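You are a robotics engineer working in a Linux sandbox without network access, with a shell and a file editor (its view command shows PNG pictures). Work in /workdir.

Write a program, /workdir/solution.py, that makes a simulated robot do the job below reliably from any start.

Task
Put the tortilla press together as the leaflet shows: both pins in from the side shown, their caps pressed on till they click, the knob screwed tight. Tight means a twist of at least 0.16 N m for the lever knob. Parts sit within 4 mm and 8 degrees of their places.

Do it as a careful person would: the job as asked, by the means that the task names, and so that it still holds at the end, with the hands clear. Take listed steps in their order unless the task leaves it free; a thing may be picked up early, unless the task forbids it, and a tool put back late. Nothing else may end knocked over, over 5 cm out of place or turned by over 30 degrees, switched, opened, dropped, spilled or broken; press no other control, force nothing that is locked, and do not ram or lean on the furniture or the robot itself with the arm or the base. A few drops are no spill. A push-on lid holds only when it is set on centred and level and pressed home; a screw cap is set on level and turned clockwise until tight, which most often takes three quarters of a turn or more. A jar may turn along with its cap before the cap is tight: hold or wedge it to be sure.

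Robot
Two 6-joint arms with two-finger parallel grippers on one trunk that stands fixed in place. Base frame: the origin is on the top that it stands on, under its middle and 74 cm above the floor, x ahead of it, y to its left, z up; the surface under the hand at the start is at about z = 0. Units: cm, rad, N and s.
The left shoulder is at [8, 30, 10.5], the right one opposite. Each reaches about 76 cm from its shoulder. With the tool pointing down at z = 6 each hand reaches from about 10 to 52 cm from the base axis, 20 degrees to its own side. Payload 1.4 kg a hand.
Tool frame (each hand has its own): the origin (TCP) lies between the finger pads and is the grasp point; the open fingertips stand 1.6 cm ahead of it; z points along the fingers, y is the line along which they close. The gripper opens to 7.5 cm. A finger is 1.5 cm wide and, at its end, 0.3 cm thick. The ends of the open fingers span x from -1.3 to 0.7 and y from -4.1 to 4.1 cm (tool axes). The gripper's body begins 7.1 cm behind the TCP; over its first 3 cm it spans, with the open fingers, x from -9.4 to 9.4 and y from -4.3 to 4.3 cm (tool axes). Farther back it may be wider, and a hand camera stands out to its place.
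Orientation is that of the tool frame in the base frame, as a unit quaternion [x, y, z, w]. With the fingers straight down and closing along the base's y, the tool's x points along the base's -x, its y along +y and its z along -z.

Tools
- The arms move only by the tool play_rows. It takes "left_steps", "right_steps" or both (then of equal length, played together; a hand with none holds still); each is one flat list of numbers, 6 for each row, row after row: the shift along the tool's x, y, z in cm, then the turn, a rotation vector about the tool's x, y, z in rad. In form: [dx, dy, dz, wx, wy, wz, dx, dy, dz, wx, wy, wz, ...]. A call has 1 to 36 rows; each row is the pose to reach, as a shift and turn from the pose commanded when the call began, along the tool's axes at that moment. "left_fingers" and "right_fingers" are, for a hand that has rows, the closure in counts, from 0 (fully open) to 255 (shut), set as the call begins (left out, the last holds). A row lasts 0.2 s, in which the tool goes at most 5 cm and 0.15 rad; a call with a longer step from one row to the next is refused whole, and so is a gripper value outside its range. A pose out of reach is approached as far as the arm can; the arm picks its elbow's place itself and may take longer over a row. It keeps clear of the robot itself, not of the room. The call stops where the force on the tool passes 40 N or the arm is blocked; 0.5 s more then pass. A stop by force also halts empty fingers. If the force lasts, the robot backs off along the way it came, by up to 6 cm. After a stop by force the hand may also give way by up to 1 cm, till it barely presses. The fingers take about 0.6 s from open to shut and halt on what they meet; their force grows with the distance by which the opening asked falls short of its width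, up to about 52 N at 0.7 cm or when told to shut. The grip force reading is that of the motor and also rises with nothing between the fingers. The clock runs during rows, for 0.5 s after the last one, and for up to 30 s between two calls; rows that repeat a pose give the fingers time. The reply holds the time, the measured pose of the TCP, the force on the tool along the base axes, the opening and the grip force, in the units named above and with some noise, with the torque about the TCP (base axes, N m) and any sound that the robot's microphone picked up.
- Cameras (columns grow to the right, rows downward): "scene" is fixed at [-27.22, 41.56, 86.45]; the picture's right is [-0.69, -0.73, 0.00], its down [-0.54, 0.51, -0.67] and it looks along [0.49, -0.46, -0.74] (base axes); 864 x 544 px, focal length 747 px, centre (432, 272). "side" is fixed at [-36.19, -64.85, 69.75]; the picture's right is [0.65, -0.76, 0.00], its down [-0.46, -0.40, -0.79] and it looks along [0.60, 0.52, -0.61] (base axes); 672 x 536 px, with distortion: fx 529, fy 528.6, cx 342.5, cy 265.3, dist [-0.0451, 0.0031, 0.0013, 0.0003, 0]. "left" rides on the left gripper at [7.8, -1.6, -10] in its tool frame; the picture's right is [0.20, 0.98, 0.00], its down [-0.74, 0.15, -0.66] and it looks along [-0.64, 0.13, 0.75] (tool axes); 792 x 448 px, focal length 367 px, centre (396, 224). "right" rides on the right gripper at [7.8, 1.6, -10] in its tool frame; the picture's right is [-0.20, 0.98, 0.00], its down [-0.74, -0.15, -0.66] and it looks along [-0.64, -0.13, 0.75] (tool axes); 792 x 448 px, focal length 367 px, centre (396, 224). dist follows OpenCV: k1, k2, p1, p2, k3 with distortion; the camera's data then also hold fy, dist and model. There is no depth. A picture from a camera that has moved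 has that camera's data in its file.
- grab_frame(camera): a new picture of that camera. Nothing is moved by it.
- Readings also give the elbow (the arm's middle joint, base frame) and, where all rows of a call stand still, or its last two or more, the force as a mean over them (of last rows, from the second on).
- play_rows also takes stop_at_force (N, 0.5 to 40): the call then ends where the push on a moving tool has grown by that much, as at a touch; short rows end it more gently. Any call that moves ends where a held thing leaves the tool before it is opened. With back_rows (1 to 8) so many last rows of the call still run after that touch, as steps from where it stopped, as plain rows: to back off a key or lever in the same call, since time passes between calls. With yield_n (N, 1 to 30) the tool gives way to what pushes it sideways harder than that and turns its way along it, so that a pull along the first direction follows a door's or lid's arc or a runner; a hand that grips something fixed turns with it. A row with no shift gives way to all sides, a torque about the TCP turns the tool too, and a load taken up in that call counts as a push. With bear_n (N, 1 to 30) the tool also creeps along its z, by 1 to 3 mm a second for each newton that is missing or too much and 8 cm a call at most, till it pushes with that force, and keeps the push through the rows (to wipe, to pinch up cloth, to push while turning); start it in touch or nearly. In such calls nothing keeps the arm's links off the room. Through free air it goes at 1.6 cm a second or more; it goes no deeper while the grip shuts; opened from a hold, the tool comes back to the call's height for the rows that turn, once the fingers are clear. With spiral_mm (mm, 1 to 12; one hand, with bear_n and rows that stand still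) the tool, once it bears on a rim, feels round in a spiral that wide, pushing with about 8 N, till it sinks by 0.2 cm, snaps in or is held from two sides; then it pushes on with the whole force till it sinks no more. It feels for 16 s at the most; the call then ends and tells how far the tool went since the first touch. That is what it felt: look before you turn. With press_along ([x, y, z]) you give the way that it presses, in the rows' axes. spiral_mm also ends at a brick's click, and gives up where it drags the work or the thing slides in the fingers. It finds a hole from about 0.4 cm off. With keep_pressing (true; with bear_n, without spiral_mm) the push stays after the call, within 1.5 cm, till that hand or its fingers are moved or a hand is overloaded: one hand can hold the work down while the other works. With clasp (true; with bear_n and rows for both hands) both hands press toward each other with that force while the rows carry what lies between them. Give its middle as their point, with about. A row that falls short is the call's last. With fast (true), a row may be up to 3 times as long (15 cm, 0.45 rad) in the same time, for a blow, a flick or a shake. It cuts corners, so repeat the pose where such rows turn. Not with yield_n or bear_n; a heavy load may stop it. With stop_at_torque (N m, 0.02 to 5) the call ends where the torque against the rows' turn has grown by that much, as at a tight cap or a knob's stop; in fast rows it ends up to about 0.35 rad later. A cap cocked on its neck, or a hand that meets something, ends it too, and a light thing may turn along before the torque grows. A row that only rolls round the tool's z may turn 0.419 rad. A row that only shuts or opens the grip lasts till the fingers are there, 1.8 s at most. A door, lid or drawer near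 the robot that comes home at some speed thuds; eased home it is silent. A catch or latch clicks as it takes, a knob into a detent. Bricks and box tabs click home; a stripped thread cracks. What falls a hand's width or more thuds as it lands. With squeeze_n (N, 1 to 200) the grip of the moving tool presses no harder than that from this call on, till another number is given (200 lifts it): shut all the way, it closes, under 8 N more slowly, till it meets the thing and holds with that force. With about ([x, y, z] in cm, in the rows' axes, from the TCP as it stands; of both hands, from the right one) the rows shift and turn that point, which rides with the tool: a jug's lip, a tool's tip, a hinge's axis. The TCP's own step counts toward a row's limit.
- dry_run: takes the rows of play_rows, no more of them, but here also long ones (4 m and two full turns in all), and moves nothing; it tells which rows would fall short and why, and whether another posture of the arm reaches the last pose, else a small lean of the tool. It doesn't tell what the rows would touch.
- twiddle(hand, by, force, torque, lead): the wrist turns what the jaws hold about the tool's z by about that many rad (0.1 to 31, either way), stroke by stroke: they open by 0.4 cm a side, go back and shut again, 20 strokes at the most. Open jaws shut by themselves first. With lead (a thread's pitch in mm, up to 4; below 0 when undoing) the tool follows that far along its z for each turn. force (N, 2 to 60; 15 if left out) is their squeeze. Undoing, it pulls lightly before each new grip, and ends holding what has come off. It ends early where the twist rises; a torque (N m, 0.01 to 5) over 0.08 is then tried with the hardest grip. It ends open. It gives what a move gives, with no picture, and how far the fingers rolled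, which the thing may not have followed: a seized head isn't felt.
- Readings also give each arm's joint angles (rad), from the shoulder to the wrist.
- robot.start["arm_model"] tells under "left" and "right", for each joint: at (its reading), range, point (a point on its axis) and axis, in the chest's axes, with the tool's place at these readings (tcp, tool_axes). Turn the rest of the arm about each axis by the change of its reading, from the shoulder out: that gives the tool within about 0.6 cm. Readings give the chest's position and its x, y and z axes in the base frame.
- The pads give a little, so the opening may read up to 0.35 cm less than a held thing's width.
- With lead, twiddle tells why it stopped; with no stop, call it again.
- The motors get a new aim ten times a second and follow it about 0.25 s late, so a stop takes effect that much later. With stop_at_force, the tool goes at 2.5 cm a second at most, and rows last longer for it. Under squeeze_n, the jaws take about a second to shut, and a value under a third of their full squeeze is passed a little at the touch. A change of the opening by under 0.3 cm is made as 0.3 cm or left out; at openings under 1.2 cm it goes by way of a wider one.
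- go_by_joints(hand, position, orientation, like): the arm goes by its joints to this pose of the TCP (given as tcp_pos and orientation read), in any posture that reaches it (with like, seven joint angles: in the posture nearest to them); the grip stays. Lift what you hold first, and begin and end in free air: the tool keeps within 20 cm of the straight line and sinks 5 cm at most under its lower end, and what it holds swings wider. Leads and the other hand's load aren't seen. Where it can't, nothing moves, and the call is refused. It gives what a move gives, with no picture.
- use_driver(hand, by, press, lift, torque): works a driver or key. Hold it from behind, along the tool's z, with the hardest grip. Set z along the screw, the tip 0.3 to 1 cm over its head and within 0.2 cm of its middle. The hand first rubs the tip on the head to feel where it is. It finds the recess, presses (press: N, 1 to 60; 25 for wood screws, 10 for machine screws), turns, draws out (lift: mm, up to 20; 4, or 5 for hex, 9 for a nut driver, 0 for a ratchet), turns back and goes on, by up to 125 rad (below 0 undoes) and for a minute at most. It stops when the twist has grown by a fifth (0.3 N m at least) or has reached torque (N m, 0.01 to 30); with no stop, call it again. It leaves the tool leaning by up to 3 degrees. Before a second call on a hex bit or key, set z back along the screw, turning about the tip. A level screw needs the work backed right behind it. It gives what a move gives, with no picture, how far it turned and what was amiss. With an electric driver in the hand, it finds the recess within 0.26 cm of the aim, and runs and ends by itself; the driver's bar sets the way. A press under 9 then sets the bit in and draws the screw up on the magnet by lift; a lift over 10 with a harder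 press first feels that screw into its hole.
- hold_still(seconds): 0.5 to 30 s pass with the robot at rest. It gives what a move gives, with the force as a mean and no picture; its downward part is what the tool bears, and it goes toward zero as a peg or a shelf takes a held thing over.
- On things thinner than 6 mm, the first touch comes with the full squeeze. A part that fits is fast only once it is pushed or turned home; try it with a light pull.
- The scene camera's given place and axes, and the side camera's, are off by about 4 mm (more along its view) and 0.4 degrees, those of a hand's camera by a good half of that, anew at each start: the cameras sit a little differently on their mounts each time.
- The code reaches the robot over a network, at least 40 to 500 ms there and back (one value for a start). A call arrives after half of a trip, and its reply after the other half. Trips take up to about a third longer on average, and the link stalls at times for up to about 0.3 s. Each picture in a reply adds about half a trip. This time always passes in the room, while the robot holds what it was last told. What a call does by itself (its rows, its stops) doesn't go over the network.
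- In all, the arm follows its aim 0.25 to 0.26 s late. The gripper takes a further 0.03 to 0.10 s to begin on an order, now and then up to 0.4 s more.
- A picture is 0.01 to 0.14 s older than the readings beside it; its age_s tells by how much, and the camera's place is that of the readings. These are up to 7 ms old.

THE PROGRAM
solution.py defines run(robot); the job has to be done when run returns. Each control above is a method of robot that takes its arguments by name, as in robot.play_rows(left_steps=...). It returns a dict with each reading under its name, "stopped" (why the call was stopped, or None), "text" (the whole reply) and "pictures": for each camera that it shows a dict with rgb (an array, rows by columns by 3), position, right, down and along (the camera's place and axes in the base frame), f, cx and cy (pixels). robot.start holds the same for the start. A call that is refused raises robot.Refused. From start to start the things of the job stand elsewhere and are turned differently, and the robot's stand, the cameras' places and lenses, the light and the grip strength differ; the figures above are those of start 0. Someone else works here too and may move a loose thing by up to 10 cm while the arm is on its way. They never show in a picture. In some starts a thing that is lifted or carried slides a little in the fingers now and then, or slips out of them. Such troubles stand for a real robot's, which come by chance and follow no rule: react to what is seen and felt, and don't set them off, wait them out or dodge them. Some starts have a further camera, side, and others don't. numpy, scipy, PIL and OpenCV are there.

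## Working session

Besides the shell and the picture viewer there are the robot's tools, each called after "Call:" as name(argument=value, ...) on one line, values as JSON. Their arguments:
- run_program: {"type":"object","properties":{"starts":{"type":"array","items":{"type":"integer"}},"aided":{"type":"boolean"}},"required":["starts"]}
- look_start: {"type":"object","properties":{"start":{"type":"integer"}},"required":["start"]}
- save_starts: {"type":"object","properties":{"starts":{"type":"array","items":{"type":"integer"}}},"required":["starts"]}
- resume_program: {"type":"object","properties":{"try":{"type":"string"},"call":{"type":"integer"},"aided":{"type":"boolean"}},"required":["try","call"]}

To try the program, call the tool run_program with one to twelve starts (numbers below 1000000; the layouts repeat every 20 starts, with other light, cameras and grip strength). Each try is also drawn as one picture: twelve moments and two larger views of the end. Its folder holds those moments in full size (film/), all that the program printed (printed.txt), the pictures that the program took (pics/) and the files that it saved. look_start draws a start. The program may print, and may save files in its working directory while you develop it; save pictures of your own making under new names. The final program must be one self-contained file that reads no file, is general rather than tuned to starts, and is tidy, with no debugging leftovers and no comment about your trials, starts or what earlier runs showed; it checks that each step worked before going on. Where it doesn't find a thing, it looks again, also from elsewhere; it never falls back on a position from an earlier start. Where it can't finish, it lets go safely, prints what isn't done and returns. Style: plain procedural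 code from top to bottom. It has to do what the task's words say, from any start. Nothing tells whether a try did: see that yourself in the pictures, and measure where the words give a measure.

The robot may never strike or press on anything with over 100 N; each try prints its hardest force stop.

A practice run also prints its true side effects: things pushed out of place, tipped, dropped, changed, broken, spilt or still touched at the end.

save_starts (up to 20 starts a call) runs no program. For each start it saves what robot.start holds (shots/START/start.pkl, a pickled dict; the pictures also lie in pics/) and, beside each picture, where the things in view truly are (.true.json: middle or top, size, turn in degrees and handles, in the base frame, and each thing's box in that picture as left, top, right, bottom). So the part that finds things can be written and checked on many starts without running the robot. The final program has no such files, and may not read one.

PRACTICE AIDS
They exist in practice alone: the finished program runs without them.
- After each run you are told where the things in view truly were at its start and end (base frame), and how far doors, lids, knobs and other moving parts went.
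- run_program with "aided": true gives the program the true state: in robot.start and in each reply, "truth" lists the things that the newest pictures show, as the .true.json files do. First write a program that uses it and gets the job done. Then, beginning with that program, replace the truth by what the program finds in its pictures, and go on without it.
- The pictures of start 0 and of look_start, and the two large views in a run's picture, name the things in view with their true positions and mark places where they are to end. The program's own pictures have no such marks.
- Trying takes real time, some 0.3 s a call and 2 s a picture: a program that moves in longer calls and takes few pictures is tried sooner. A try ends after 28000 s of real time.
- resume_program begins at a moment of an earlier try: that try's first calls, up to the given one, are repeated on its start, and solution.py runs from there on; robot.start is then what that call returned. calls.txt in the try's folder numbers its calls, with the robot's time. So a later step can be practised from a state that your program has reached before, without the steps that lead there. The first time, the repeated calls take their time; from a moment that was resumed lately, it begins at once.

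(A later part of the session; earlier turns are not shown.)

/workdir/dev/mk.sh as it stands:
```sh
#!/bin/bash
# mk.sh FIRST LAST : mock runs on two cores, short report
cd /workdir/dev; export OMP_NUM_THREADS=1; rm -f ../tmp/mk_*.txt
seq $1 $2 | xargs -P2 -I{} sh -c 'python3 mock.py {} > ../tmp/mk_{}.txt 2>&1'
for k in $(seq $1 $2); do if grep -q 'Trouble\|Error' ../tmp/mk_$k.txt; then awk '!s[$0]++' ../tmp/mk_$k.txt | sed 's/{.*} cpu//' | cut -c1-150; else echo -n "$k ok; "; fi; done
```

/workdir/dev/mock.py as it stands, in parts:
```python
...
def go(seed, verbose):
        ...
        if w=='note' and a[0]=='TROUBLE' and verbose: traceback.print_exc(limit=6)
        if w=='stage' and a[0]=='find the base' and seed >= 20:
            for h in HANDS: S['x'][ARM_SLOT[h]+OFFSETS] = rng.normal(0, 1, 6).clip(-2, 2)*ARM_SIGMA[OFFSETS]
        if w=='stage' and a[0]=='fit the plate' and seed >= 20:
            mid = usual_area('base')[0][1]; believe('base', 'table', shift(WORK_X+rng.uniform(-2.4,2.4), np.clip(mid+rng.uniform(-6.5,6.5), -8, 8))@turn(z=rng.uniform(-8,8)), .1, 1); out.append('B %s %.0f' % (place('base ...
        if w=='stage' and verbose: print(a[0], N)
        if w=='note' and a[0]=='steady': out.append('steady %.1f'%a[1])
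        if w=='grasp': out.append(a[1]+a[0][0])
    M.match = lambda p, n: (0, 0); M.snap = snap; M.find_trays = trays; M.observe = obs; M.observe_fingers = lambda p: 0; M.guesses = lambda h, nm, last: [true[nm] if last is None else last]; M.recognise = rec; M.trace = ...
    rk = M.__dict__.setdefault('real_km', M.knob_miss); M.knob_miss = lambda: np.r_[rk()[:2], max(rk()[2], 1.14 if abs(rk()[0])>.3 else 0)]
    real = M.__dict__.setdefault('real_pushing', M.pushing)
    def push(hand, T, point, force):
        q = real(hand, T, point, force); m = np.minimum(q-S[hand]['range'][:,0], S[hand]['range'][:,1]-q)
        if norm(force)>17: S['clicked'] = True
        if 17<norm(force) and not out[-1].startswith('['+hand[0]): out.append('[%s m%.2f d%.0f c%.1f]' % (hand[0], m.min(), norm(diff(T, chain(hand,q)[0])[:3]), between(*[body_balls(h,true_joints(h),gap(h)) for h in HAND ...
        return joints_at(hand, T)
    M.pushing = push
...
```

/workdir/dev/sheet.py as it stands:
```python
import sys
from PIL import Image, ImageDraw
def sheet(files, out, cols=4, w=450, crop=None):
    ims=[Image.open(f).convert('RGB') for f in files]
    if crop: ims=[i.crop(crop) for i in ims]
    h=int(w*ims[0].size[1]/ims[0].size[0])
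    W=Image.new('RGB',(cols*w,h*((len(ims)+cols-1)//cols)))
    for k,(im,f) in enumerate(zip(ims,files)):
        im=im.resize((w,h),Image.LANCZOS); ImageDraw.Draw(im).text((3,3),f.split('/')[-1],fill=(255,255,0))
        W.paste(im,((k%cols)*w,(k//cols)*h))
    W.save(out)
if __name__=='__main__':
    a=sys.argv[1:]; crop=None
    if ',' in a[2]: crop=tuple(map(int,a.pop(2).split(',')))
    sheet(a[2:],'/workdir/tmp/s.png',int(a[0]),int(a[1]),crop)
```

```bash
cd /workdir && time dev/mk.sh 40 43; cp solution.py tmp/solution_021.py
```

```text
Traceback (most recent call last):
  File "/workdir/dev/mock.py", line 62, in <module>
    for n in [a for a in sys.argv[1:] if a!='v']: go(int(n), 'v' in sys.argv)
                                                  ~~^^^^^^^^^^^^^^^^^^^^^^^^^
  File "/workdir/dev/mock.py", line 60, in go
    t0 = time.time(); M.run(robot); print(seed, N, 'cpu %.0f' % (time.time()-t0), 'base', place('base')[:2,3], ' '.join(out), flush=True)
                      ~~~~~^^^^^^^
  File "/workdir/dev/main.py", line 2216, in run
    work_through(STEPS)
    ~~~~~~~~~~~~^^^^^^^
  File "/workdir/dev/main.py", line 2201, in work_through
    if attempt(*step):
       ~~~~~~~^^^^^^^
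  File "/workdir/dev/main.py", line 2188, in attempt
    step(*arguments)
    ~~~~^^^^^^^^^^^^
  File "/workdir/dev/main.py", line 1406, in survey
    find('right', 'base')
    ~~~~^^^^^^^^^^^^^^^^^
  File "/workdir/dev/main.py", line 1386, in find
    for guess in guesses(name, last):
                 ~~~~~~~^^^^^^^^^^^^
TypeError: go.<locals>.<lambda>() missing 1 required positional argument: 'last'
Traceback (most recent call last):
  File "/workdir/dev/mock.py", line 62, in <module>
    for n in [a for a in sys.argv[1:] if a!='v']: go(int(n), 'v' in sys.argv)
                                                  ~~^^^^^^^^^^^^^^^^^^^^^^^^^
  File "/workdir/dev/mock.py", line 60, in go
    t0 = time.time(); M.run(robot); print(seed, N, 'cpu %.0f' % (time.time()-t0), 'base', place('base')[:2,3], ' '.join(out), flush=True)
                      ~~~~~^^^^^^^
  File "/workdir/dev/main.py", line 2216, in run
    work_through(STEPS)
    ~~~~~~~~~~~~^^^^^^^
  File "/workdir/dev/main.py", line 2201, in work_through
    if attempt(*step):
       ~~~~~~~^^^^^^^
  File "/workdir/dev/main.py", line 2188, in attempt
    step(*arguments)
    ~~~~^^^^^^^^^^^^
  File "/workdir/dev/main.py", line 1406, in survey
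    find('right', 'base')
    ~~~~^^^^^^^^^^^^^^^^^
  File "/workdir/dev/main.py", line 1386, in find
    for guess in guesses(name, last):
                 ~~~~~~~^^^^^^^^^^^^
TypeError: go.<locals>.<lambda>() missing 1 required positional argument: 'last'
Traceback (most recent call last):
  File "/workdir/dev/mock.py", line 62, in <module>
    for n in [a for a in sys.argv[1:] if a!='v']: go(int(n), 'v' in sys.argv)
                                                  ~~^^^^^^^^^^^^^^^^^^^^^^^^^
  File "/workdir/dev/mock.py", line 60, in go
    t0 = time.time(); M.run(robot); print(seed, N, 'cpu %.0f' % (time.time()-t0), 'base', place('base')[:2,3], ' '.join(out), flush=True)
                      ~~~~~^^^^^^^
  File "/workdir/dev/main.py", line 2216, in run
    work_through(STEPS)
    ~~~~~~~~~~~~^^^^^^^
  File "/workdir/dev/main.py", line 2201, in work_through
    if attempt(*step):
       ~~~~~~~^^^^^^^
  File "/workdir/dev/main.py", line 2188, in attempt
    step(*arguments)
    ~~~~^^^^^^^^^^^^
  File "/workdir/dev/main.py", line 1406, in survey
    find('right', 'base')
    ~~~~^^^^^^^^^^^^^^^^^
  File "/workdir/dev/main.py", line 1386, in find
    for guess in guesses(name, last):
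                 ~~~~~~~^^^^^^^^^^^^
TypeError: go.<locals>.<lambda>() missing 1 required positional argument: 'last'
Traceback (most recent call last):
  File "/workdir/dev/mock.py", line 62, in <module>
    for n in [a for a in sys.argv[1:] if a!='v']: go(int(n), 'v' in sys.argv)
                                                  ~~^^^^^^^^^^^^^^^^^^^^^^^^^
  File "/workdir/dev/mock.py", line 60, in go
    t0 = time.time(); M.run(robot); print(seed, N, 'cpu %.0f' % (time.time()-t0), 'base', place('base')[:2,3], ' '.join(out), flush=True)
                      ~~~~~^^^^^^^
  File "/workdir/dev/main.py", line 2216, in run
    work_through(STEPS)
    ~~~~~~~~~~~~^^^^^^^
  File "/workdir/dev/main.py", line 2201, in work_through
    if attempt(*step):
       ~~~~~~~^^^^^^^
  File "/workdir/dev/main.py", line 2188, in attempt
    step(*arguments)
    ~~~~^^^^^^^^^^^^
  File "/workdir/dev/main.py", line 1406, in survey
    find('right', 'base')
    ~~~~^^^^^^^^^^^^^^^^^
  File "/workdir/dev/main.py", line 1386, in find
    for guess in guesses(name, last):
                 ~~~~~~~^^^^^^^^^^^^
TypeError: go.<locals>.<lambda>() missing 1 required positional argument: 'last'
real	0m1.693s
user	0m2.627s
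sys	0m0.370s
```

```bash
cd /workdir && grep -n guesses dev/mock.py; sed -i 's/M.guesses = lambda hand, /M.guesses = lambda /; s/M.guesses = lambda h, /M.guesses = lambda /' dev/mock.py; grep -n guesses dev/mock.py; dev/mk.sh 40 43 2>&1 | tail -8
```

```text
51:    M.match = lambda p, n: (0, 0); M.snap = snap; M.find_trays = trays; M.observe = obs; M.observe_fingers = lambda p: 0; M.guesses = lambda h, nm, last: [true[nm] if last is None else last]; M.recognise = rec; M.trace = trace; M.tell_ends = lambda h, nm: bool(M.view(h, {nm: landmarks(nm)}, place(nm)[:3,:3]@(-1,0,.9), 17, 7.5))
51:    M.match = lambda p, n: (0, 0); M.snap = snap; M.find_trays = trays; M.observe = obs; M.observe_fingers = lambda p: 0; M.guesses = lambda nm, last: [true[nm] if last is None else last]; M.recognise = rec; M.trace = trace; M.tell_ends = lambda h, nm: bool(M.view(h, {nm: landmarks(nm)}, place(nm)[:3,:3]@(-1,0,.9), 17, 7.5))
Trouble (fit the first pin): the right hand found no free way
The press is put together.
40  75 base [28.  -6.2] baser B [25.8 -8. ] -3 platel pin 1r basel pin 1r cap 1l [l m1.06 d13 c6.6] [r m0.33 d4 c6.6] leverr pin 2r cap 2l [l m0.86 d1
41 ok; 42 ok; 43 ok; 
```

Call:
run_program(starts=[200,201,202,203,204,205,206,207])

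```text
start 200: the program ran to its end; ended at 1245 s after 512 calls; force stops 0; side effects: none; picture: runs/021_start200/film.png
truly, at the start (base frame, cm): press base middle [29.6, -12.1, 3.9], turned -55.0 degrees; upper press plate middle [35.4, 24.0, 2.0], turned -144.0 degrees; press lever middle [30.3, -35.0, 1.9], turned -90.0 degrees; hinge pin middle [35.3, -46.4, 1.3], turned -101.0 degrees; hinge pin middle [41.3, -46.3, 1.3], turned -101.0 degrees; lever knob middle [15.8, -47.6, 2.3], turned 31.0 degrees; pin cap middle [19.2, 18.5, 1.3], turned 171.0 degrees; pin cap middle [19.2, 12.0, 1.3], turned 171.0 degrees; blue plate tray middle [31.2, 19.5, 0.8], turned -90.0 degrees; blue lever tray middle [30.8, -42.0, 0.8], turned -90.0 degrees; teal t-shirt middle [28.9, 48.7, 4.0], its own corners (two of the hem, then the upper outer ends) [[29.1, 40.9, 0.5], [28.9, 47.4, 0.5], [38.0, 53.5, 0.5], [21.0, 42.9, 0.5]], the middle of its top edge [30.5, 56.0, 1.6], 18% lying open; pink washing basket middle [29.2, 48.0, 3.5], turned -90.0 degrees; orange napkin middle [53.6, 48.0, 2.0], its own corners [[45.4, 53.6, 0.5], [48.0, 40.0, 0.5], [59.2, 39.1, 2.7], [62.5, 56.1, 2.2]], 31% lying open; white linen basket middle [53.9, 48.0, 2.3], turned -90.0 degrees; press leaflet middle [58.8, -10.0, 13.3], turned -90.0 degrees; yellow t-shirt middle [29.8, -68.0, 3.9], its own corners (two of the hem, then the upper outer ends) [[29.1, -72.9, 0.6], [30.8, -68.4, 0.5], [37.9, -62.7, 0.5], [19.2, -69.7, 0.5]], the middle of its top edge [28.8, -63.8, 1.1], 18% lying open
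truly, at the end (base frame, cm): press base middle [28.4, -7.9, 3.9], turned -92.0 degrees; upper press plate middle [26.8, -7.8, 4.0], turned -93.0 degrees; press lever middle [27.2, -7.8, 7.1], turned -92.0 degrees; hinge pin middle [38.6, -8.4, 6.6], turned -180.0 degrees; hinge pin middle [18.1, -7.6, 3.3], turned 178.0 degrees; lever knob middle [16.4, -7.4, 9.4], turned 165.0 degrees; pin cap middle [18.2, -3.8, 3.3], turned 177.0 degrees; pin cap middle [38.7, -4.7, 6.6], turned -157.0 degrees; blue plate tray middle [31.2, 19.5, 0.8], turned -90.0 degrees; blue lever tray middle [30.8, -42.0, 0.8], turned -90.0 degrees; teal t-shirt middle [28.9, 48.7, 4.0], its own corners (two of the hem, then the upper outer ends) [[29.1, 40.9, 0.5], [28.9, 47.4, 0.5], [38.0, 53.5, 0.5], [21.0, 42.9, 0.5]], the middle of its top edge [30.5, 56.0, 1.6], 18% lying open; pink washing basket middle [29.2, 48.0, 3.5], turned -90.0 degrees; orange napkin middle [53.6, 48.0, 2.0], its own corners [[45.4, 53.6, 0.5], [48.0, 40.0, 0.5], [59.2, 39.1, 2.7], [62.5, 56.1, 2.2]], 31% lying open; white linen basket middle [53.9, 48.0, 2.3], turned -90.0 degrees; press leaflet middle [58.8, -10.0, 13.3], turned -90.0 degrees; yellow t-shirt middle [29.8, -68.0, 3.9], its own corners (two of the hem, then the upper outer ends) [[29.1, -72.9, 0.6], [30.8, -68.4, 0.5], [37.9, -62.7, 0.5], [19.2, -69.7, 0.5]], the middle of its top edge [28.8, -63.8, 1.1], 18% lying open
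The press is put together.

start 201: the program ran to its end; ended at 1530 s after 633 calls; force stops 0; side effects: none; picture: runs/021_start201/film.png
truly, at the start (base frame, cm): press base middle [26.8, 8.5, 3.9], turned 87.0 degrees; upper press plate middle [37.1, 36.6, 2.0], turned 36.0 degrees; press lever middle [34.9, -13.2, 1.9], turned -93.0 degrees; hinge pin middle [39.3, -24.9, 1.3], turned -104.0 degrees; hinge pin middle [45.3, -25.2, 1.3], turned -104.0 degrees; lever knob middle [20.3, -28.1, 2.3], turned -108.0 degrees; pin cap middle [22.6, 38.0, 1.3], turned 178.0 degrees; pin cap middle [23.2, 31.6, 1.3], turned 178.0 degrees; blue lever tray middle [35.0, -20.2, 0.8], turned -93.0 degrees; blue plate tray middle [34.4, 40.2, 0.8], turned -85.0 degrees; yellow t-shirt middle [34.8, -48.0, 3.9], its own corners (two of the hem, then the upper outer ends) [[34.1, -52.9, 0.6], [35.8, -48.4, 0.5], [42.9, -42.7, 0.5], [24.2, -49.7, 0.5]], the middle of its top edge [33.8, -43.8, 1.1], 18% lying open; blue washing basket middle [34.2, -48.0, 3.5], turned -90.0 degrees; green dish towel middle [58.8, -48.4, 2.2], its own corners [[67.5, -41.9, 0.5], [50.7, -39.2, 0.5], [50.3, -53.8, 0.5], [67.5, -56.2, 0.5]], 25% lying open; grey linen basket middle [58.9, -48.0, 2.3], turned -90.0 degrees; press leaflet middle [63.8, 10.0, 13.3], turned -90.0 degrees; pink washing basket middle [34.2, 68.0, 3.5], turned -90.0 degrees
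truly, at the end (base frame, cm): press base middle [27.5, 5.0, 3.9], turned -89.0 degrees; upper press plate middle [26.0, 5.0, 4.0], turned -89.0 degrees; press lever middle [26.5, 5.1, 7.1], turned -89.0 degrees; hinge pin middle [17.2, 4.8, 3.3], turned 1.0 degrees; hinge pin middle [37.8, 5.2, 6.5], turned -179.0 degrees; lever knob middle [15.6, 4.9, 9.4], turned 72.0 degrees; pin cap middle [17.2, 8.5, 3.3], turned -179.0 degrees; pin cap middle [37.8, 9.0, 6.5], turned -178.0 degrees; blue plate tray middle [34.4, 40.2, 0.8], turned -85.0 degrees; blue lever tray middle [35.1, -20.2, 0.8], turned -93.0 degrees; yellow t-shirt middle [34.8, -48.0, 3.9], its own corners (two of the hem, then the upper outer ends) [[34.1, -52.9, 0.6], [35.8, -48.4, 0.5], [42.9, -42.7, 0.5], [24.2, -49.7, 0.5]], the middle of its top edge [33.8, -43.8, 1.1], 18% lying open; blue washing basket middle [34.2, -48.0, 3.5], turned -90.0 degrees; green dish towel middle [58.8, -48.4, 2.2], its own corners [[67.5, -41.9, 0.5], [50.7, -39.2, 0.5], [50.3, -53.8, 0.5], [67.5, -56.2, 0.5]], 25% lying open; grey linen basket middle [58.9, -48.0, 2.3], turned -90.0 degrees; teal t-shirt middle [33.9, 68.7, 4.0], its own corners (two of the hem, then the upper outer ends) [[34.1, 60.9, 0.5], [33.9, 67.4, 0.5], [43.0, 73.5, 0.5], [26.0, 62.9, 0.5]], the middle of its top edge [35.5, 76.0, 1.6], 18% lying open; pink washing basket middle [34.2, 68.0, 3.5], turned -90.0 degrees
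Trouble (fit the lever): the lever slipped out of the right hand
Trouble (fit the lever): the lever slipped out of the right hand
Trouble (fit the lever): the lever slipped out of the right hand
The press is put together.

start 202: the program ran to its end; ended at 966 s after 337 calls; force stops 0; side effects: none; picture: runs/021_start202/film.png
truly, at the start (base frame, cm): press base middle [24.9, 1.1, 3.9], turned -76.0 degrees; upper press plate middle [38.1, 29.5, 2.0], turned -138.0 degrees; press lever middle [34.8, -24.0, 1.9], turned -88.0 degrees; hinge pin middle [40.2, -35.3, 1.3], turned -100.0 degrees; hinge pin middle [46.2, -35.1, 1.3], turned -100.0 degrees; lever knob middle [21.7, -42.8, 2.3], turned 47.0 degrees; pin cap middle [22.7, 28.2, 1.3], turned 175.0 degrees; pin cap middle [23.1, 21.7, 1.3], turned 175.0 degrees; blue plate tray middle [34.6, 29.9, 0.8], turned -87.0 degrees; blue lever tray middle [35.5, -31.0, 0.8], turned -88.0 degrees; yellow t-shirt middle [34.8, -58.0, 3.9], its own corners (two of the hem, then the upper outer ends) [[34.1, -62.9, 0.6], [35.8, -58.4, 0.5], [42.9, -52.7, 0.5], [24.2, -59.7, 0.5]], the middle of its top edge [33.8, -53.8, 1.1], 18% lying open; pink washing basket middle [34.2, 58.0, 3.5], turned -90.0 degrees; teal t-shirt middle [33.9, 58.7, 4.0], its own corners (two of the hem, then the upper outer ends) [[34.1, 50.9, 0.5], [33.9, 57.4, 0.5], [43.0, 63.5, 0.5], [26.0, 52.9, 0.5]], the middle of its top edge [35.5, 66.0, 1.6], 18% lying open; blue washing basket middle [34.2, -58.0, 3.5], turned -90.0 degrees; orange napkin middle [58.6, 58.0, 2.0], its own corners [[50.4, 63.6, 0.5], [53.0, 50.0, 0.5], [64.2, 49.1, 2.7], [67.5, 66.1, 2.2]], 31% lying open; white linen basket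 middle [58.9, 58.0, 2.3], turned -90.0 degrees
truly, at the end (base frame, cm): press base middle [27.5, 0.9, 3.9], turned -91.0 degrees; upper press plate middle [26.0, 1.0, 4.0], turned -91.0 degrees; press lever middle [34.6, -12.3, 1.5], turned 127.0 degrees; hinge pin middle [40.2, -35.3, 1.3], turned -100.0 degrees; hinge pin middle [17.2, 1.1, 3.3], turned -1.0 degrees; lever knob middle [21.7, -42.8, 2.3], turned 47.0 degrees; pin cap middle [17.3, 4.8, 3.3], turned 178.0 degrees; pin cap middle [23.1, 21.7, 1.3], turned 175.0 degrees; blue plate tray middle [34.6, 29.9, 0.8], turned -87.0 degrees; blue lever tray middle [35.5, -31.0, 0.8], turned -88.0 degrees; teal t-shirt middle [33.9, 58.7, 4.0], its own corners (two of the hem, then the upper outer ends) [[34.1, 50.9, 0.5], [33.9, 57.4, 0.5], [43.0, 63.5, 0.5], [26.0, 52.9, 0.5]], the middle of its top edge [35.5, 66.0, 1.6], 18% lying open; pink washing basket middle [34.2, 58.0, 3.5], turned -90.0 degrees; yellow t-shirt middle [34.8, -58.0, 3.9], its own corners (two of the hem, then the upper outer ends) [[34.1, -62.9, 0.6], [35.8, -58.4, 0.5], [42.9, -52.7, 0.5], [24.2, -59.7, 0.5]], the middle of its top edge [33.8, -53.8, 1.1], 18% lying open; blue washing basket middle [34.2, -58.0, 3.5], turned -90.0 degrees; orange napkin middle [58.6, 58.0, 2.0], its own corners [[50.4, 63.6, 0.5], [53.0, 50.0, 0.5], [64.2, 49.1, 2.7], [67.5, 66.1, 2.2]], 31% lying open; white linen basket middle [58.9, 58.0, 2.3], turned -90.0 degrees
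Trouble (fit the lever): the lever slipped out of the right hand
Trouble (fit the lever): the grip on the lever failed
Trouble (fit the lever): the grip on the lever failed
Trouble (fit the lever): the grip on the lever failed
Trouble (fit the lever): the grip on the lever failed
Trouble (fit the lever): the grip on the lever failed
Not done: fit the lever, fit the second pin, fit the second cap, fit the knob, straighten the lever

start 203: the program ran to its end; ended at 1250 s after 523 calls; force stops 0; side effects: none; picture: runs/021_start203/film.png
truly, at the start (base frame, cm): press base middle [24.2, -0.5, 3.9], turned -77.0 degrees; upper press plate middle [40.3, 31.5, 2.0], turned -90.0 degrees; press lever middle [34.6, -23.0, 1.9], turned -87.0 degrees; hinge pin middle [40.2, -34.1, 1.3], turned -99.0 degrees; hinge pin middle [46.2, -33.8, 1.3], turned -99.0 degrees; lever knob middle [23.8, -36.6, 2.3], turned 94.0 degrees; pin cap middle [24.2, 28.5, 1.3], turned 172.0 degrees; pin cap middle [24.2, 22.0, 1.3], turned 172.0 degrees; blue plate tray middle [36.2, 29.5, 0.8], turned -90.0 degrees; blue lever tray middle [35.5, -29.9, 0.8], turned -87.0 degrees; yellow t-shirt middle [34.8, -58.0, 3.9], its own corners (two of the hem, then the upper outer ends) [[34.1, -62.9, 0.6], [35.8, -58.4, 0.5], [42.9, -52.7, 0.5], [24.2, -59.7, 0.5]], the middle of its top edge [33.8, -53.8, 1.1], 18% lying open; pink washing basket middle [34.2, 58.0, 3.5], turned -90.0 degrees; teal t-shirt middle [33.9, 58.7, 4.0], its own corners (two of the hem, then the upper outer ends) [[34.1, 50.9, 0.5], [33.9, 57.4, 0.5], [43.0, 63.5, 0.5], [26.0, 52.9, 0.5]], the middle of its top edge [35.5, 66.0, 1.6], 18% lying open; blue washing basket middle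 [34.2, -58.0, 3.5], turned -90.0 degrees; orange napkin middle [58.6, 58.0, 2.0], its own corners [[50.4, 63.6, 0.5], [53.0, 50.0, 0.5], [64.2, 49.1, 2.7], [67.5, 66.1, 2.2]], 31% lying open; white linen basket middle [58.9, 58.0, 2.3], turned -90.0 degrees
truly, at the end (base frame, cm): press base middle [27.3, 0.0, 3.9], turned -91.0 degrees; upper press plate middle [25.8, 0.0, 4.0], turned -91.0 degrees; press lever middle [26.2, 0.1, 7.1], turned -91.0 degrees; hinge pin middle [37.6, -0.3, 6.5], turned 180.0 degrees; hinge pin middle [17.0, 0.1, 3.3], turned 179.0 degrees; lever knob middle [15.4, 0.3, 9.4], turned -148.0 degrees; pin cap middle [17.1, 3.9, 3.3], turned 0.0 degrees; pin cap middle [37.6, 3.5, 6.5], turned 179.0 degrees; blue lever tray middle [35.5, -29.9, 0.8], turned -87.0 degrees; blue plate tray middle [36.2, 29.5, 0.8], turned -90.0 degrees; yellow t-shirt middle [34.8, -58.0, 3.9], its own corners (two of the hem, then the upper outer ends) [[34.1, -62.9, 0.6], [35.8, -58.4, 0.5], [42.9, -52.7, 0.5], [24.2, -59.7, 0.5]], the middle of its top edge [33.8, -53.8, 1.1], 18% lying open; teal t-shirt middle [33.9, 58.7, 4.0], its own corners (two of the hem, then the upper outer ends) [[34.1, 50.9, 0.5], [33.9, 57.4, 0.5], [43.0, 63.5, 0.5], [26.0, 52.9, 0.5]], the middle of its top edge [35.5, 66.0, 1.6], 18% lying open; pink washing basket middle [34.2, 58.0, 3.5], turned -90.0 degrees; blue washing basket middle [34.2, -58.0, 3.5], turned -90.0 degrees; orange napkin middle [58.6, 58.0, 2.0], its own corners [[50.4, 63.6, 0.5], [53.0, 50.0, 0.5], [64.2, 49.1, 2.7], [67.5, 66.1, 2.2]], 31% lying open; green dish towel middle [58.8, -58.4, 2.2], its own corners [[67.5, -51.9, 0.5], [50.7, -49.2, 0.5], [50.3, -63.8, 0.5], [67.5, -66.2, 0.5]],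 25% lying open
The press is put together.

start 204: the program ran to its end; ended at 1192 s after 525 calls; force stops 0; side effects: none; picture: runs/021_start204/film.png
truly, at the start (base frame, cm): press base middle [21.2, -10.7, 3.9], turned 74.0 degrees; upper press plate middle [35.3, 21.5, 2.0], turned -90.0 degrees; press lever middle [29.5, -32.6, 1.9], turned -90.0 degrees; hinge pin middle [34.6, -44.0, 1.3], turned -101.0 degrees; hinge pin middle [40.6, -43.9, 1.3], turned -101.0 degrees; lever knob middle [15.6, -49.5, 2.3], turned -53.0 degrees; pin cap middle [19.2, 18.5, 1.3], turned 172.0 degrees; pin cap middle [19.2, 12.0, 1.3], turned 172.0 degrees; blue plate tray middle [31.2, 19.5, 0.8], turned -90.0 degrees; blue lever tray middle [30.1, -39.6, 0.8], turned -90.0 degrees; teal t-shirt middle [28.9, 48.7, 4.0], its own corners (two of the hem, then the upper outer ends) [[29.1, 40.9, 0.5], [28.9, 47.4, 0.5], [38.0, 53.5, 0.5], [21.0, 42.9, 0.5]], the middle of its top edge [30.5, 56.0, 1.6], 18% lying open; pink washing basket middle [29.2, 48.0, 3.5], turned -90.0 degrees; orange napkin middle [53.6, 48.0, 2.0], its own corners [[45.4, 53.6, 0.5], [48.0, 40.0, 0.5], [59.2, 39.1, 2.7], [62.5, 56.1, 2.2]], 31% lying open; white linen basket middle [53.9, 48.0, 2.3], turned -90.0 degrees; press leaflet middle [58.8, -10.0, 13.3], turned -90.0 degrees; yellow t-shirt middle [29.8, -68.0, 3.9], its own corners (two of the hem, then the upper outer ends) [[29.1, -72.9, 0.6], [30.8, -68.4, 0.5], [37.9, -62.7, 0.5], [19.2, -69.7, 0.5]], the middle of its top edge [28.8, -63.8, 1.1], 18% lying open
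truly, at the end (base frame, cm): press base middle [29.3, -4.6, 3.9], turned -89.0 degrees; upper press plate middle [27.7, -4.5, 4.0], turned -89.0 degrees; press lever middle [28.1, -4.6, 7.1], turned -89.0 degrees; hinge pin middle [19.0, -4.8, 3.3], turned -179.0 degrees; hinge pin middle [39.5, -4.4, 6.6], turned -177.0 degrees; lever knob middle [17.3, -4.8, 9.4], turned 54.0 degrees; pin cap middle [39.4, -0.7, 6.6], turned -4.0 degrees; pin cap middle [18.9, -1.0, 3.3], turned 1.0 degrees; blue lever tray middle [30.1, -39.6, 0.8], turned -90.0 degrees; blue plate tray middle [31.2, 19.6, 0.8], turned -90.0 degrees; teal t-shirt middle [28.9, 48.7, 4.0], its own corners (two of the hem, then the upper outer ends) [[29.1, 40.9, 0.5], [28.9, 47.4, 0.5], [38.0, 53.5, 0.5], [21.0, 42.9, 0.5]], the middle of its top edge [30.5, 56.0, 1.6], 18% lying open; pink washing basket middle [29.2, 48.0, 3.5], turned -90.0 degrees; orange napkin middle [53.6, 48.0, 2.0], its own corners [[45.4, 53.6, 0.5], [48.0, 40.0, 0.5], [59.2, 39.1, 2.7], [62.5, 56.1, 2.2]], 31% lying open; white linen basket middle [53.9, 48.0, 2.3], turned -90.0 degrees; press leaflet middle [58.8, -10.0, 13.3], turned -90.0 degrees; yellow t-shirt middle [29.8, -68.0, 3.9], its own corners (two of the hem, then the upper outer ends) [[29.1, -72.9, 0.6], [30.8, -68.4, 0.5], [37.9, -62.7, 0.5], [19.2, -69.7, 0.5]], the middle of its top edge [28.8, -63.8, 1.1], 18% lying open
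The press is put together.

start 205: the program ran to its end; ended at 1329 s after 526 calls; force stops 0; side effects: none; picture: runs/021_start205/film.png
truly, at the start (base frame, cm): press base middle [29.4, -4.6, 3.9], turned -75.0 degrees; upper press plate middle [41.4, 21.5, 2.0], turned 14.0 degrees; press lever middle [35.7, -27.5, 1.9], turned -90.0 degrees; hinge pin middle [40.7, -39.0, 1.3], turned -102.0 degrees; hinge pin middle [46.7, -39.0, 1.3], turned -102.0 degrees; lever knob middle [21.1, -42.5, 2.3], turned 31.0 degrees; pin cap middle [24.2, 23.5, 1.3], turned 172.0 degrees; pin cap middle [24.2, 17.0, 1.3], turned 172.0 degrees; blue plate tray middle [36.2, 24.5, 0.8], turned -90.0 degrees; blue lever tray middle [36.2, -34.5, 0.8], turned -90.0 degrees; teal t-shirt middle [33.9, 53.7, 4.0], its own corners (two of the hem, then the upper outer ends) [[34.1, 45.9, 0.5], [33.9, 52.4, 0.5], [43.0, 58.5, 0.5], [26.0, 47.9, 0.5]], the middle of its top edge [35.5, 61.0, 1.6], 18% lying open; pink washing basket middle [34.2, 53.0, 3.5], turned -90.0 degrees; orange napkin middle [58.6, 53.0, 2.0], its own corners [[50.4, 58.6, 0.5], [53.0, 45.0, 0.5], [64.2, 44.1, 2.7], [67.5, 61.1, 2.2]], 31% lying open; white linen basket middle [58.9, 53.0, 2.3], turned -90.0 degrees; press leaflet middle [63.8, -5.0, 13.3], turned -90.0 degrees; yellow t-shirt middle [34.8, -63.0, 3.9], its own corners (two of the hem, then the upper outer ends) [[34.1, -67.9, 0.6], [35.8, -63.4, 0.5], [42.9, -57.7, 0.5], [24.2, -64.7, 0.5]], the middle of its top edge [33.8, -58.8, 1.1], 18% lying open
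truly, at the end (base frame, cm): press base middle [27.8, -0.8, 3.9], turned -91.0 degrees; upper press plate middle [26.2, -0.6, 4.0], turned -91.0 degrees; press lever middle [26.6, -0.7, 7.1], turned -92.0 degrees; hinge pin middle [38.0, -1.2, 6.6], turned 177.0 degrees; lever knob middle [15.8, -0.3, 9.4], turned 149.0 degrees; pin cap middle [17.5, 3.2, 3.3], turned -1.0 degrees; pin cap middle [38.1, 2.5, 6.6], turned -1.0 degrees; blue lever tray middle [36.2, -34.5, 0.8], turned -90.0 degrees; blue plate tray middle [36.2, 24.5, 0.8], turned -90.0 degrees; teal t-shirt middle [33.9, 53.7, 4.0], its own corners (two of the hem, then the upper outer ends) [[34.1, 45.9, 0.5], [33.9, 52.4, 0.5], [43.0, 58.5, 0.5], [26.0, 47.9, 0.5]], the middle of its top edge [35.5, 61.0, 1.6], 18% lying open; pink washing basket middle [34.2, 53.0, 3.5], turned -90.0 degrees; yellow t-shirt middle [34.8, -63.0, 3.9], its own corners (two of the hem, then the upper outer ends) [[34.1, -67.9, 0.6], [35.8, -63.4, 0.5], [42.9, -57.7, 0.5], [24.2, -64.7, 0.5]], the middle of its top edge [33.8, -58.8, 1.1], 18% lying open; blue washing basket middle [34.2, -63.0, 3.5], turned -90.0 degrees; orange napkin middle [58.6, 53.0, 2.0], its own corners [[50.4, 58.6, 0.5], [53.0, 45.0, 0.5], [64.2, 44.1, 2.7], [67.5, 61.1, 2.2]], 31% lying open; white linen basket middle [58.9, 53.0, 2.3], turned -90.0 degrees; press leaflet middle [63.8, -5.0, 13.3], turned -90.0 degrees
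The press is put together.

start 206: the program ran to its end; ended at 1253 s after 522 calls; force stops 0; side effects: none; picture: runs/021_start206/film.png
truly, at the start (base frame, cm): press base middle [32.2, 8.6, 3.9], turned -73.0 degrees; upper press plate middle [39.7, 34.8, 2.0], turned -34.0 degrees; press lever middle [34.7, -13.1, 1.9], turned -91.0 degrees; hinge pin middle [39.6, -24.6, 1.3], turned -102.0 degrees; hinge pin middle [45.6, -24.6, 1.3], turned -102.0 degrees; lever knob middle [24.5, -27.1, 2.3], turned -104.0 degrees; pin cap middle [23.3, 38.1, 1.3], turned 172.0 degrees; pin cap middle [23.3, 31.6, 1.3], turned 172.0 degrees; blue plate tray middle [35.4, 39.1, 0.8], turned -91.0 degrees; blue lever tray middle [35.1, -20.1, 0.8], turned -91.0 degrees; yellow t-shirt middle [34.8, -48.0, 3.9], its own corners (two of the hem, then the upper outer ends) [[34.1, -52.9, 0.6], [35.8, -48.4, 0.5], [42.9, -42.7, 0.5], [24.2, -49.7, 0.5]], the middle of its top edge [33.8, -43.8, 1.1], 18% lying open; blue washing basket middle [34.2, -48.0, 3.5], turned -90.0 degrees; green dish towel middle [58.8, -48.4, 2.2], its own corners [[67.5, -41.9, 0.5], [50.7, -39.2, 0.5], [50.3, -53.8, 0.5], [67.5, -56.2, 0.5]], 25% lying open; grey linen basket middle [58.9, -48.0, 2.3], turned -90.0 degrees; press leaflet middle [63.8, 10.0, 13.3], turned -90.0 degrees; pink washing basket middle [34.2, 68.0, 3.5], turned -90.0 degrees
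truly, at the end (base frame, cm): press base middle [29.1, 4.4, 3.9], turned -90.0 degrees; upper press plate middle [27.6, 4.4, 4.0], turned -90.0 degrees; press lever middle [27.9, 4.5, 7.1], turned -90.0 degrees; hinge pin middle [39.3, 4.3, 6.6], turned 180.0 degrees; hinge pin middle [18.8, 4.3, 3.3], turned 0.0 degrees; lever knob middle [17.1, 4.6, 9.4], turned 39.0 degrees; pin cap middle [18.8, 8.1, 3.3], turned 3.0 degrees; pin cap middle [39.3, 8.0, 6.6], turned -180.0 degrees; blue plate tray middle [35.4, 39.1, 0.8], turned -91.0 degrees; blue lever tray middle [35.1, -20.1, 0.8], turned -91.0 degrees; yellow t-shirt middle [34.8, -48.0, 3.9], its own corners (two of the hem, then the upper outer ends) [[34.1, -52.9, 0.6], [35.8, -48.4, 0.5], [42.9, -42.7, 0.5], [24.2, -49.7, 0.5]], the middle of its top edge [33.8, -43.8, 1.1], 18% lying open; blue washing basket middle [34.2, -48.0, 3.5], turned -90.0 degrees; green dish towel middle [58.8, -48.4, 2.2], its own corners [[67.5, -41.9, 0.5], [50.7, -39.2, 0.5], [50.3, -53.8, 0.5], [67.5, -56.2, 0.5]], 25% lying open; grey linen basket middle [58.9, -48.0, 2.3], turned -90.0 degrees; press leaflet middle [63.8, 10.0, 13.3], turned -90.0 degrees; teal t-shirt middle [33.9, 68.7, 4.0], its own corners (two of the hem, then the upper outer ends) [[34.1, 60.9, 0.5], [33.9, 67.4, 0.5], [43.0, 73.5, 0.5], [26.0, 62.9, 0.5]], the middle of its top edge [35.5, 76.0, 1.6], 18% lying open
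The press is put together.

start 207: the program ran to its end; ended at 1446 s after 578 calls; force stops 0; side effects: none; picture: runs/021_start207/film.png
truly, at the start (base frame, cm): press base middle [33.3, 1.0, 3.9], turned -117.0 degrees; upper press plate middle [40.5, 30.1, 2.0], turned -158.0 degrees; press lever middle [35.7, -22.5, 1.9], turned -90.0 degrees; hinge pin middle [40.7, -34.0, 1.3], turned -102.0 degrees; hinge pin middle [46.7, -34.0, 1.3], turned -102.0 degrees; lever knob middle [23.7, -34.5, 2.3], turned 18.0 degrees; pin cap middle [24.2, 28.5, 1.3], turned 172.0 degrees; pin cap middle [24.2, 22.0, 1.3], turned 172.0 degrees; blue plate tray middle [36.2, 29.5, 0.8], turned -90.0 degrees; blue lever tray middle [36.2, -29.5, 0.8], turned -90.0 degrees; yellow t-shirt middle [34.8, -58.0, 3.9], its own corners (two of the hem, then the upper outer ends) [[34.1, -62.9, 0.6], [35.8, -58.4, 0.5], [42.9, -52.7, 0.5], [24.2, -59.7, 0.5]], the middle of its top edge [33.8, -53.8, 1.1], 18% lying open; pink washing basket middle [34.2, 58.0, 3.5], turned -90.0 degrees; teal t-shirt middle [33.9, 58.7, 4.0], its own corners (two of the hem, then the upper outer ends) [[34.1, 50.9, 0.5], [33.9, 57.4, 0.5], [43.0, 63.5, 0.5], [26.0, 52.9, 0.5]], the middle of its top edge [35.5, 66.0, 1.6], 18% lying open; blue washing basket middle [34.2, -58.0, 3.5], turned -90.0 degrees; orange napkin middle [58.6, 58.0, 2.0], its own corners [[50.4, 63.6, 0.5], [53.0, 50.0, 0.5], [64.2, 49.1, 2.7], [67.5, 66.1, 2.2]], 31% lying open; white linen basket middle [58.9, 58.0, 2.3], turned -90.0 degrees
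truly, at the end (base frame, cm): press base middle [29.2, 1.6, 3.9], turned -87.0 degrees; upper press plate middle [27.7, 1.5, 4.0], turned -87.0 degrees; press lever middle [28.1, 1.6, 7.1], turned -87.0 degrees; hinge pin middle [39.5, 2.0, 6.5], turned -176.0 degrees; lever knob middle [17.3, 1.1, 9.4], turned -168.0 degrees; pin cap middle [18.7, 4.8, 3.3], turned -177.0 degrees; pin cap middle [39.3, 5.8, 6.6], turned 2.0 degrees; blue plate tray middle [36.2, 29.5, 0.8], turned -90.0 degrees; blue lever tray middle [36.2, -29.5, 0.8], turned -90.0 degrees; teal t-shirt middle [33.9, 58.7, 4.0], its own corners (two of the hem, then the upper outer ends) [[34.1, 50.9, 0.5], [33.9, 57.4, 0.5], [43.0, 63.5, 0.5], [26.0, 52.9, 0.5]], the middle of its top edge [35.5, 66.0, 1.6], 18% lying open; yellow t-shirt middle [34.8, -58.0, 3.9], its own corners (two of the hem, then the upper outer ends) [[34.1, -62.9, 0.6], [35.8, -58.4, 0.5], [42.9, -52.7, 0.5], [24.2, -59.7, 0.5]], the middle of its top edge [33.8, -53.8, 1.1], 18% lying open; pink washing basket middle [34.2, 58.0, 3.5], turned -90.0 degrees; blue washing basket middle [34.2, -58.0, 3.5], turned -90.0 degrees; orange napkin middle [58.6, 58.0, 2.0], its own corners [[50.4, 63.6, 0.5], [53.0, 50.0, 0.5], [64.2, 49.1, 2.7], [67.5, 66.1, 2.2]], 31% lying open; green dish towel middle [58.8, -58.4, 2.2], its own corners [[67.5, -51.9, 0.5], [50.7, -49.2, 0.5], [50.3, -63.8, 0.5], [67.5, -66.2, 0.5]], 25% lying open; white linen basket middle [58.9, 58.0, 2.3], turned -90.0 degrees
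The press is put together.
```

View /workdir/runs/021_start202/film.png

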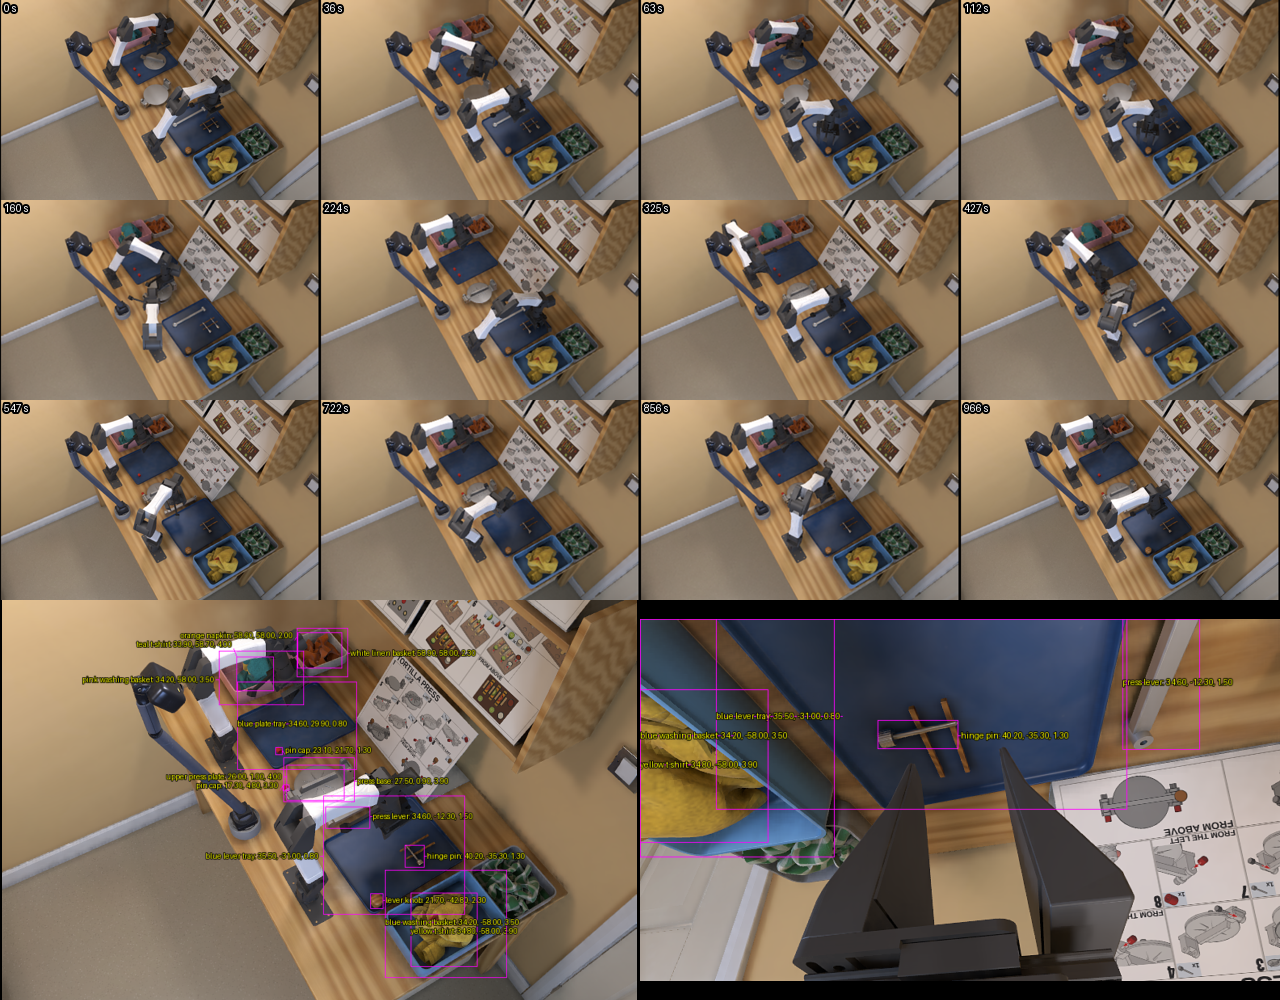

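```bash
cd /workdir; ls runs/021_start202; ls runs/021_start202/pics | grep png | tail -45 | tr '\n' ' '; sed -n 205,275p runs/021_start202/calls.txt | cut -c1-170
```

```text
calls.txt
film
film.png
pics
printed.txt
solution.py
195_right.png 197_right.png 199_right.png 223_left.png 227_right.png 229_right.png 235_right.png 243_left.png 247_right.png 250_right.png 253_right.png 254_scene.png 255_side.png 256_scene.png 257_side.png 259_right.png 262_right.png 264_right.png 268_right.png 270_right.png 280_left.png 285_right.png 288_right.png 290_right.png 294_right.png 296_right.png 306_left.png 310_right.png 314_right.png 316_right.png 320_right.png 322_right.png 332_left.png 336_right.png 339_right.png 342_right.png 346_right.png 348_right.png 358_left.png 362_right.png 365_right.png 368_right.png 371_right.png 373_right.png 384_left.png 205 488.4 s grab_frame
206 492.9 s play_rows
207 496.3 s play_rows
208 498.3 s play_rows
209 498.7 s grab_frame
210 506.6 s play_rows
211 506.9 s grab_frame
212 512.8 s play_rows
213 514.5 s play_rows
214 514.9 s grab_frame
215 545.4 s grab_frame
216 545.9 s grab_frame
217 547.4 s grab_frame
218 548.0 s grab_frame
219 555.4 s play_rows
220 555.7 s grab_frame
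221 565.5 s play_rows
222 567.1 s play_rows
223 567.4 s grab_frame
224 571.6 s play_rows
225 572.0 s grab_frame
226 603.9 s play_rows
227 607.4 s play_rows
228 607.8 s grab_frame
229 610.6 s play_rows
230 610.9 s grab_frame
231 613.4 s play_rows
232 616.3 s play_rows
233 618.0 s play_rows
234 619.6 s play_rows
235 621.2 s play_rows
236 623.0 s play_rows
237 624.0 s play_rows
238 625.9 s play_rows
239 629.6 s play_rows
240 630.0 s grab_frame
241 634.0 s play_rows
242 637.5 s play_rows
243 639.2 s play_rows
244 639.5 s grab_frame
245 648.1 s play_rows
246 649.7 s play_rows
247 650.2 s grab_frame
248 653.2 s play_rows
249 653.5 s grab_frame
250 685.3 s play_rows
251 688.6 s play_rows
252 689.0 s grab_frame
253 691.7 s play_rows
254 692.0 s grab_frame
255 694.3 s play_rows
256 697.2 s play_rows
257 698.9 s play_rows
258 700.5 s play_rows
259 702.1 s play_rows
260 703.9 s play_rows
261 704.9 s play_rows
262 706.9 s play_rows
263 710.8 s play_rows
264 711.3 s grab_frame
265 715.7 s play_rows
266 719.7 s play_rows
267 721.3 s play_rows
268 721.7 s grab_frame
269 730.0 s play_rows
270 732.7 s play_rows
271 733.0 s grab_frame
272 736.5 s play_rows
273 736.9 s grab_frame
274 768.7 s play_rows
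275 771.9 s play_rows
```

```bash
cd /workdir && P=runs/021_start202/pics; python3 dev/sheet.py 3 600 $P/235_right.png $P/247_right.png $P/250_right.png $P/253_right.png $P/259_right.png $P/262_right.png $P/264_right.png $P/268_right.png $P/270_right.png $P/296_right.png $P/371_right.png $P/373_right.png
```

```text
(no output)
```

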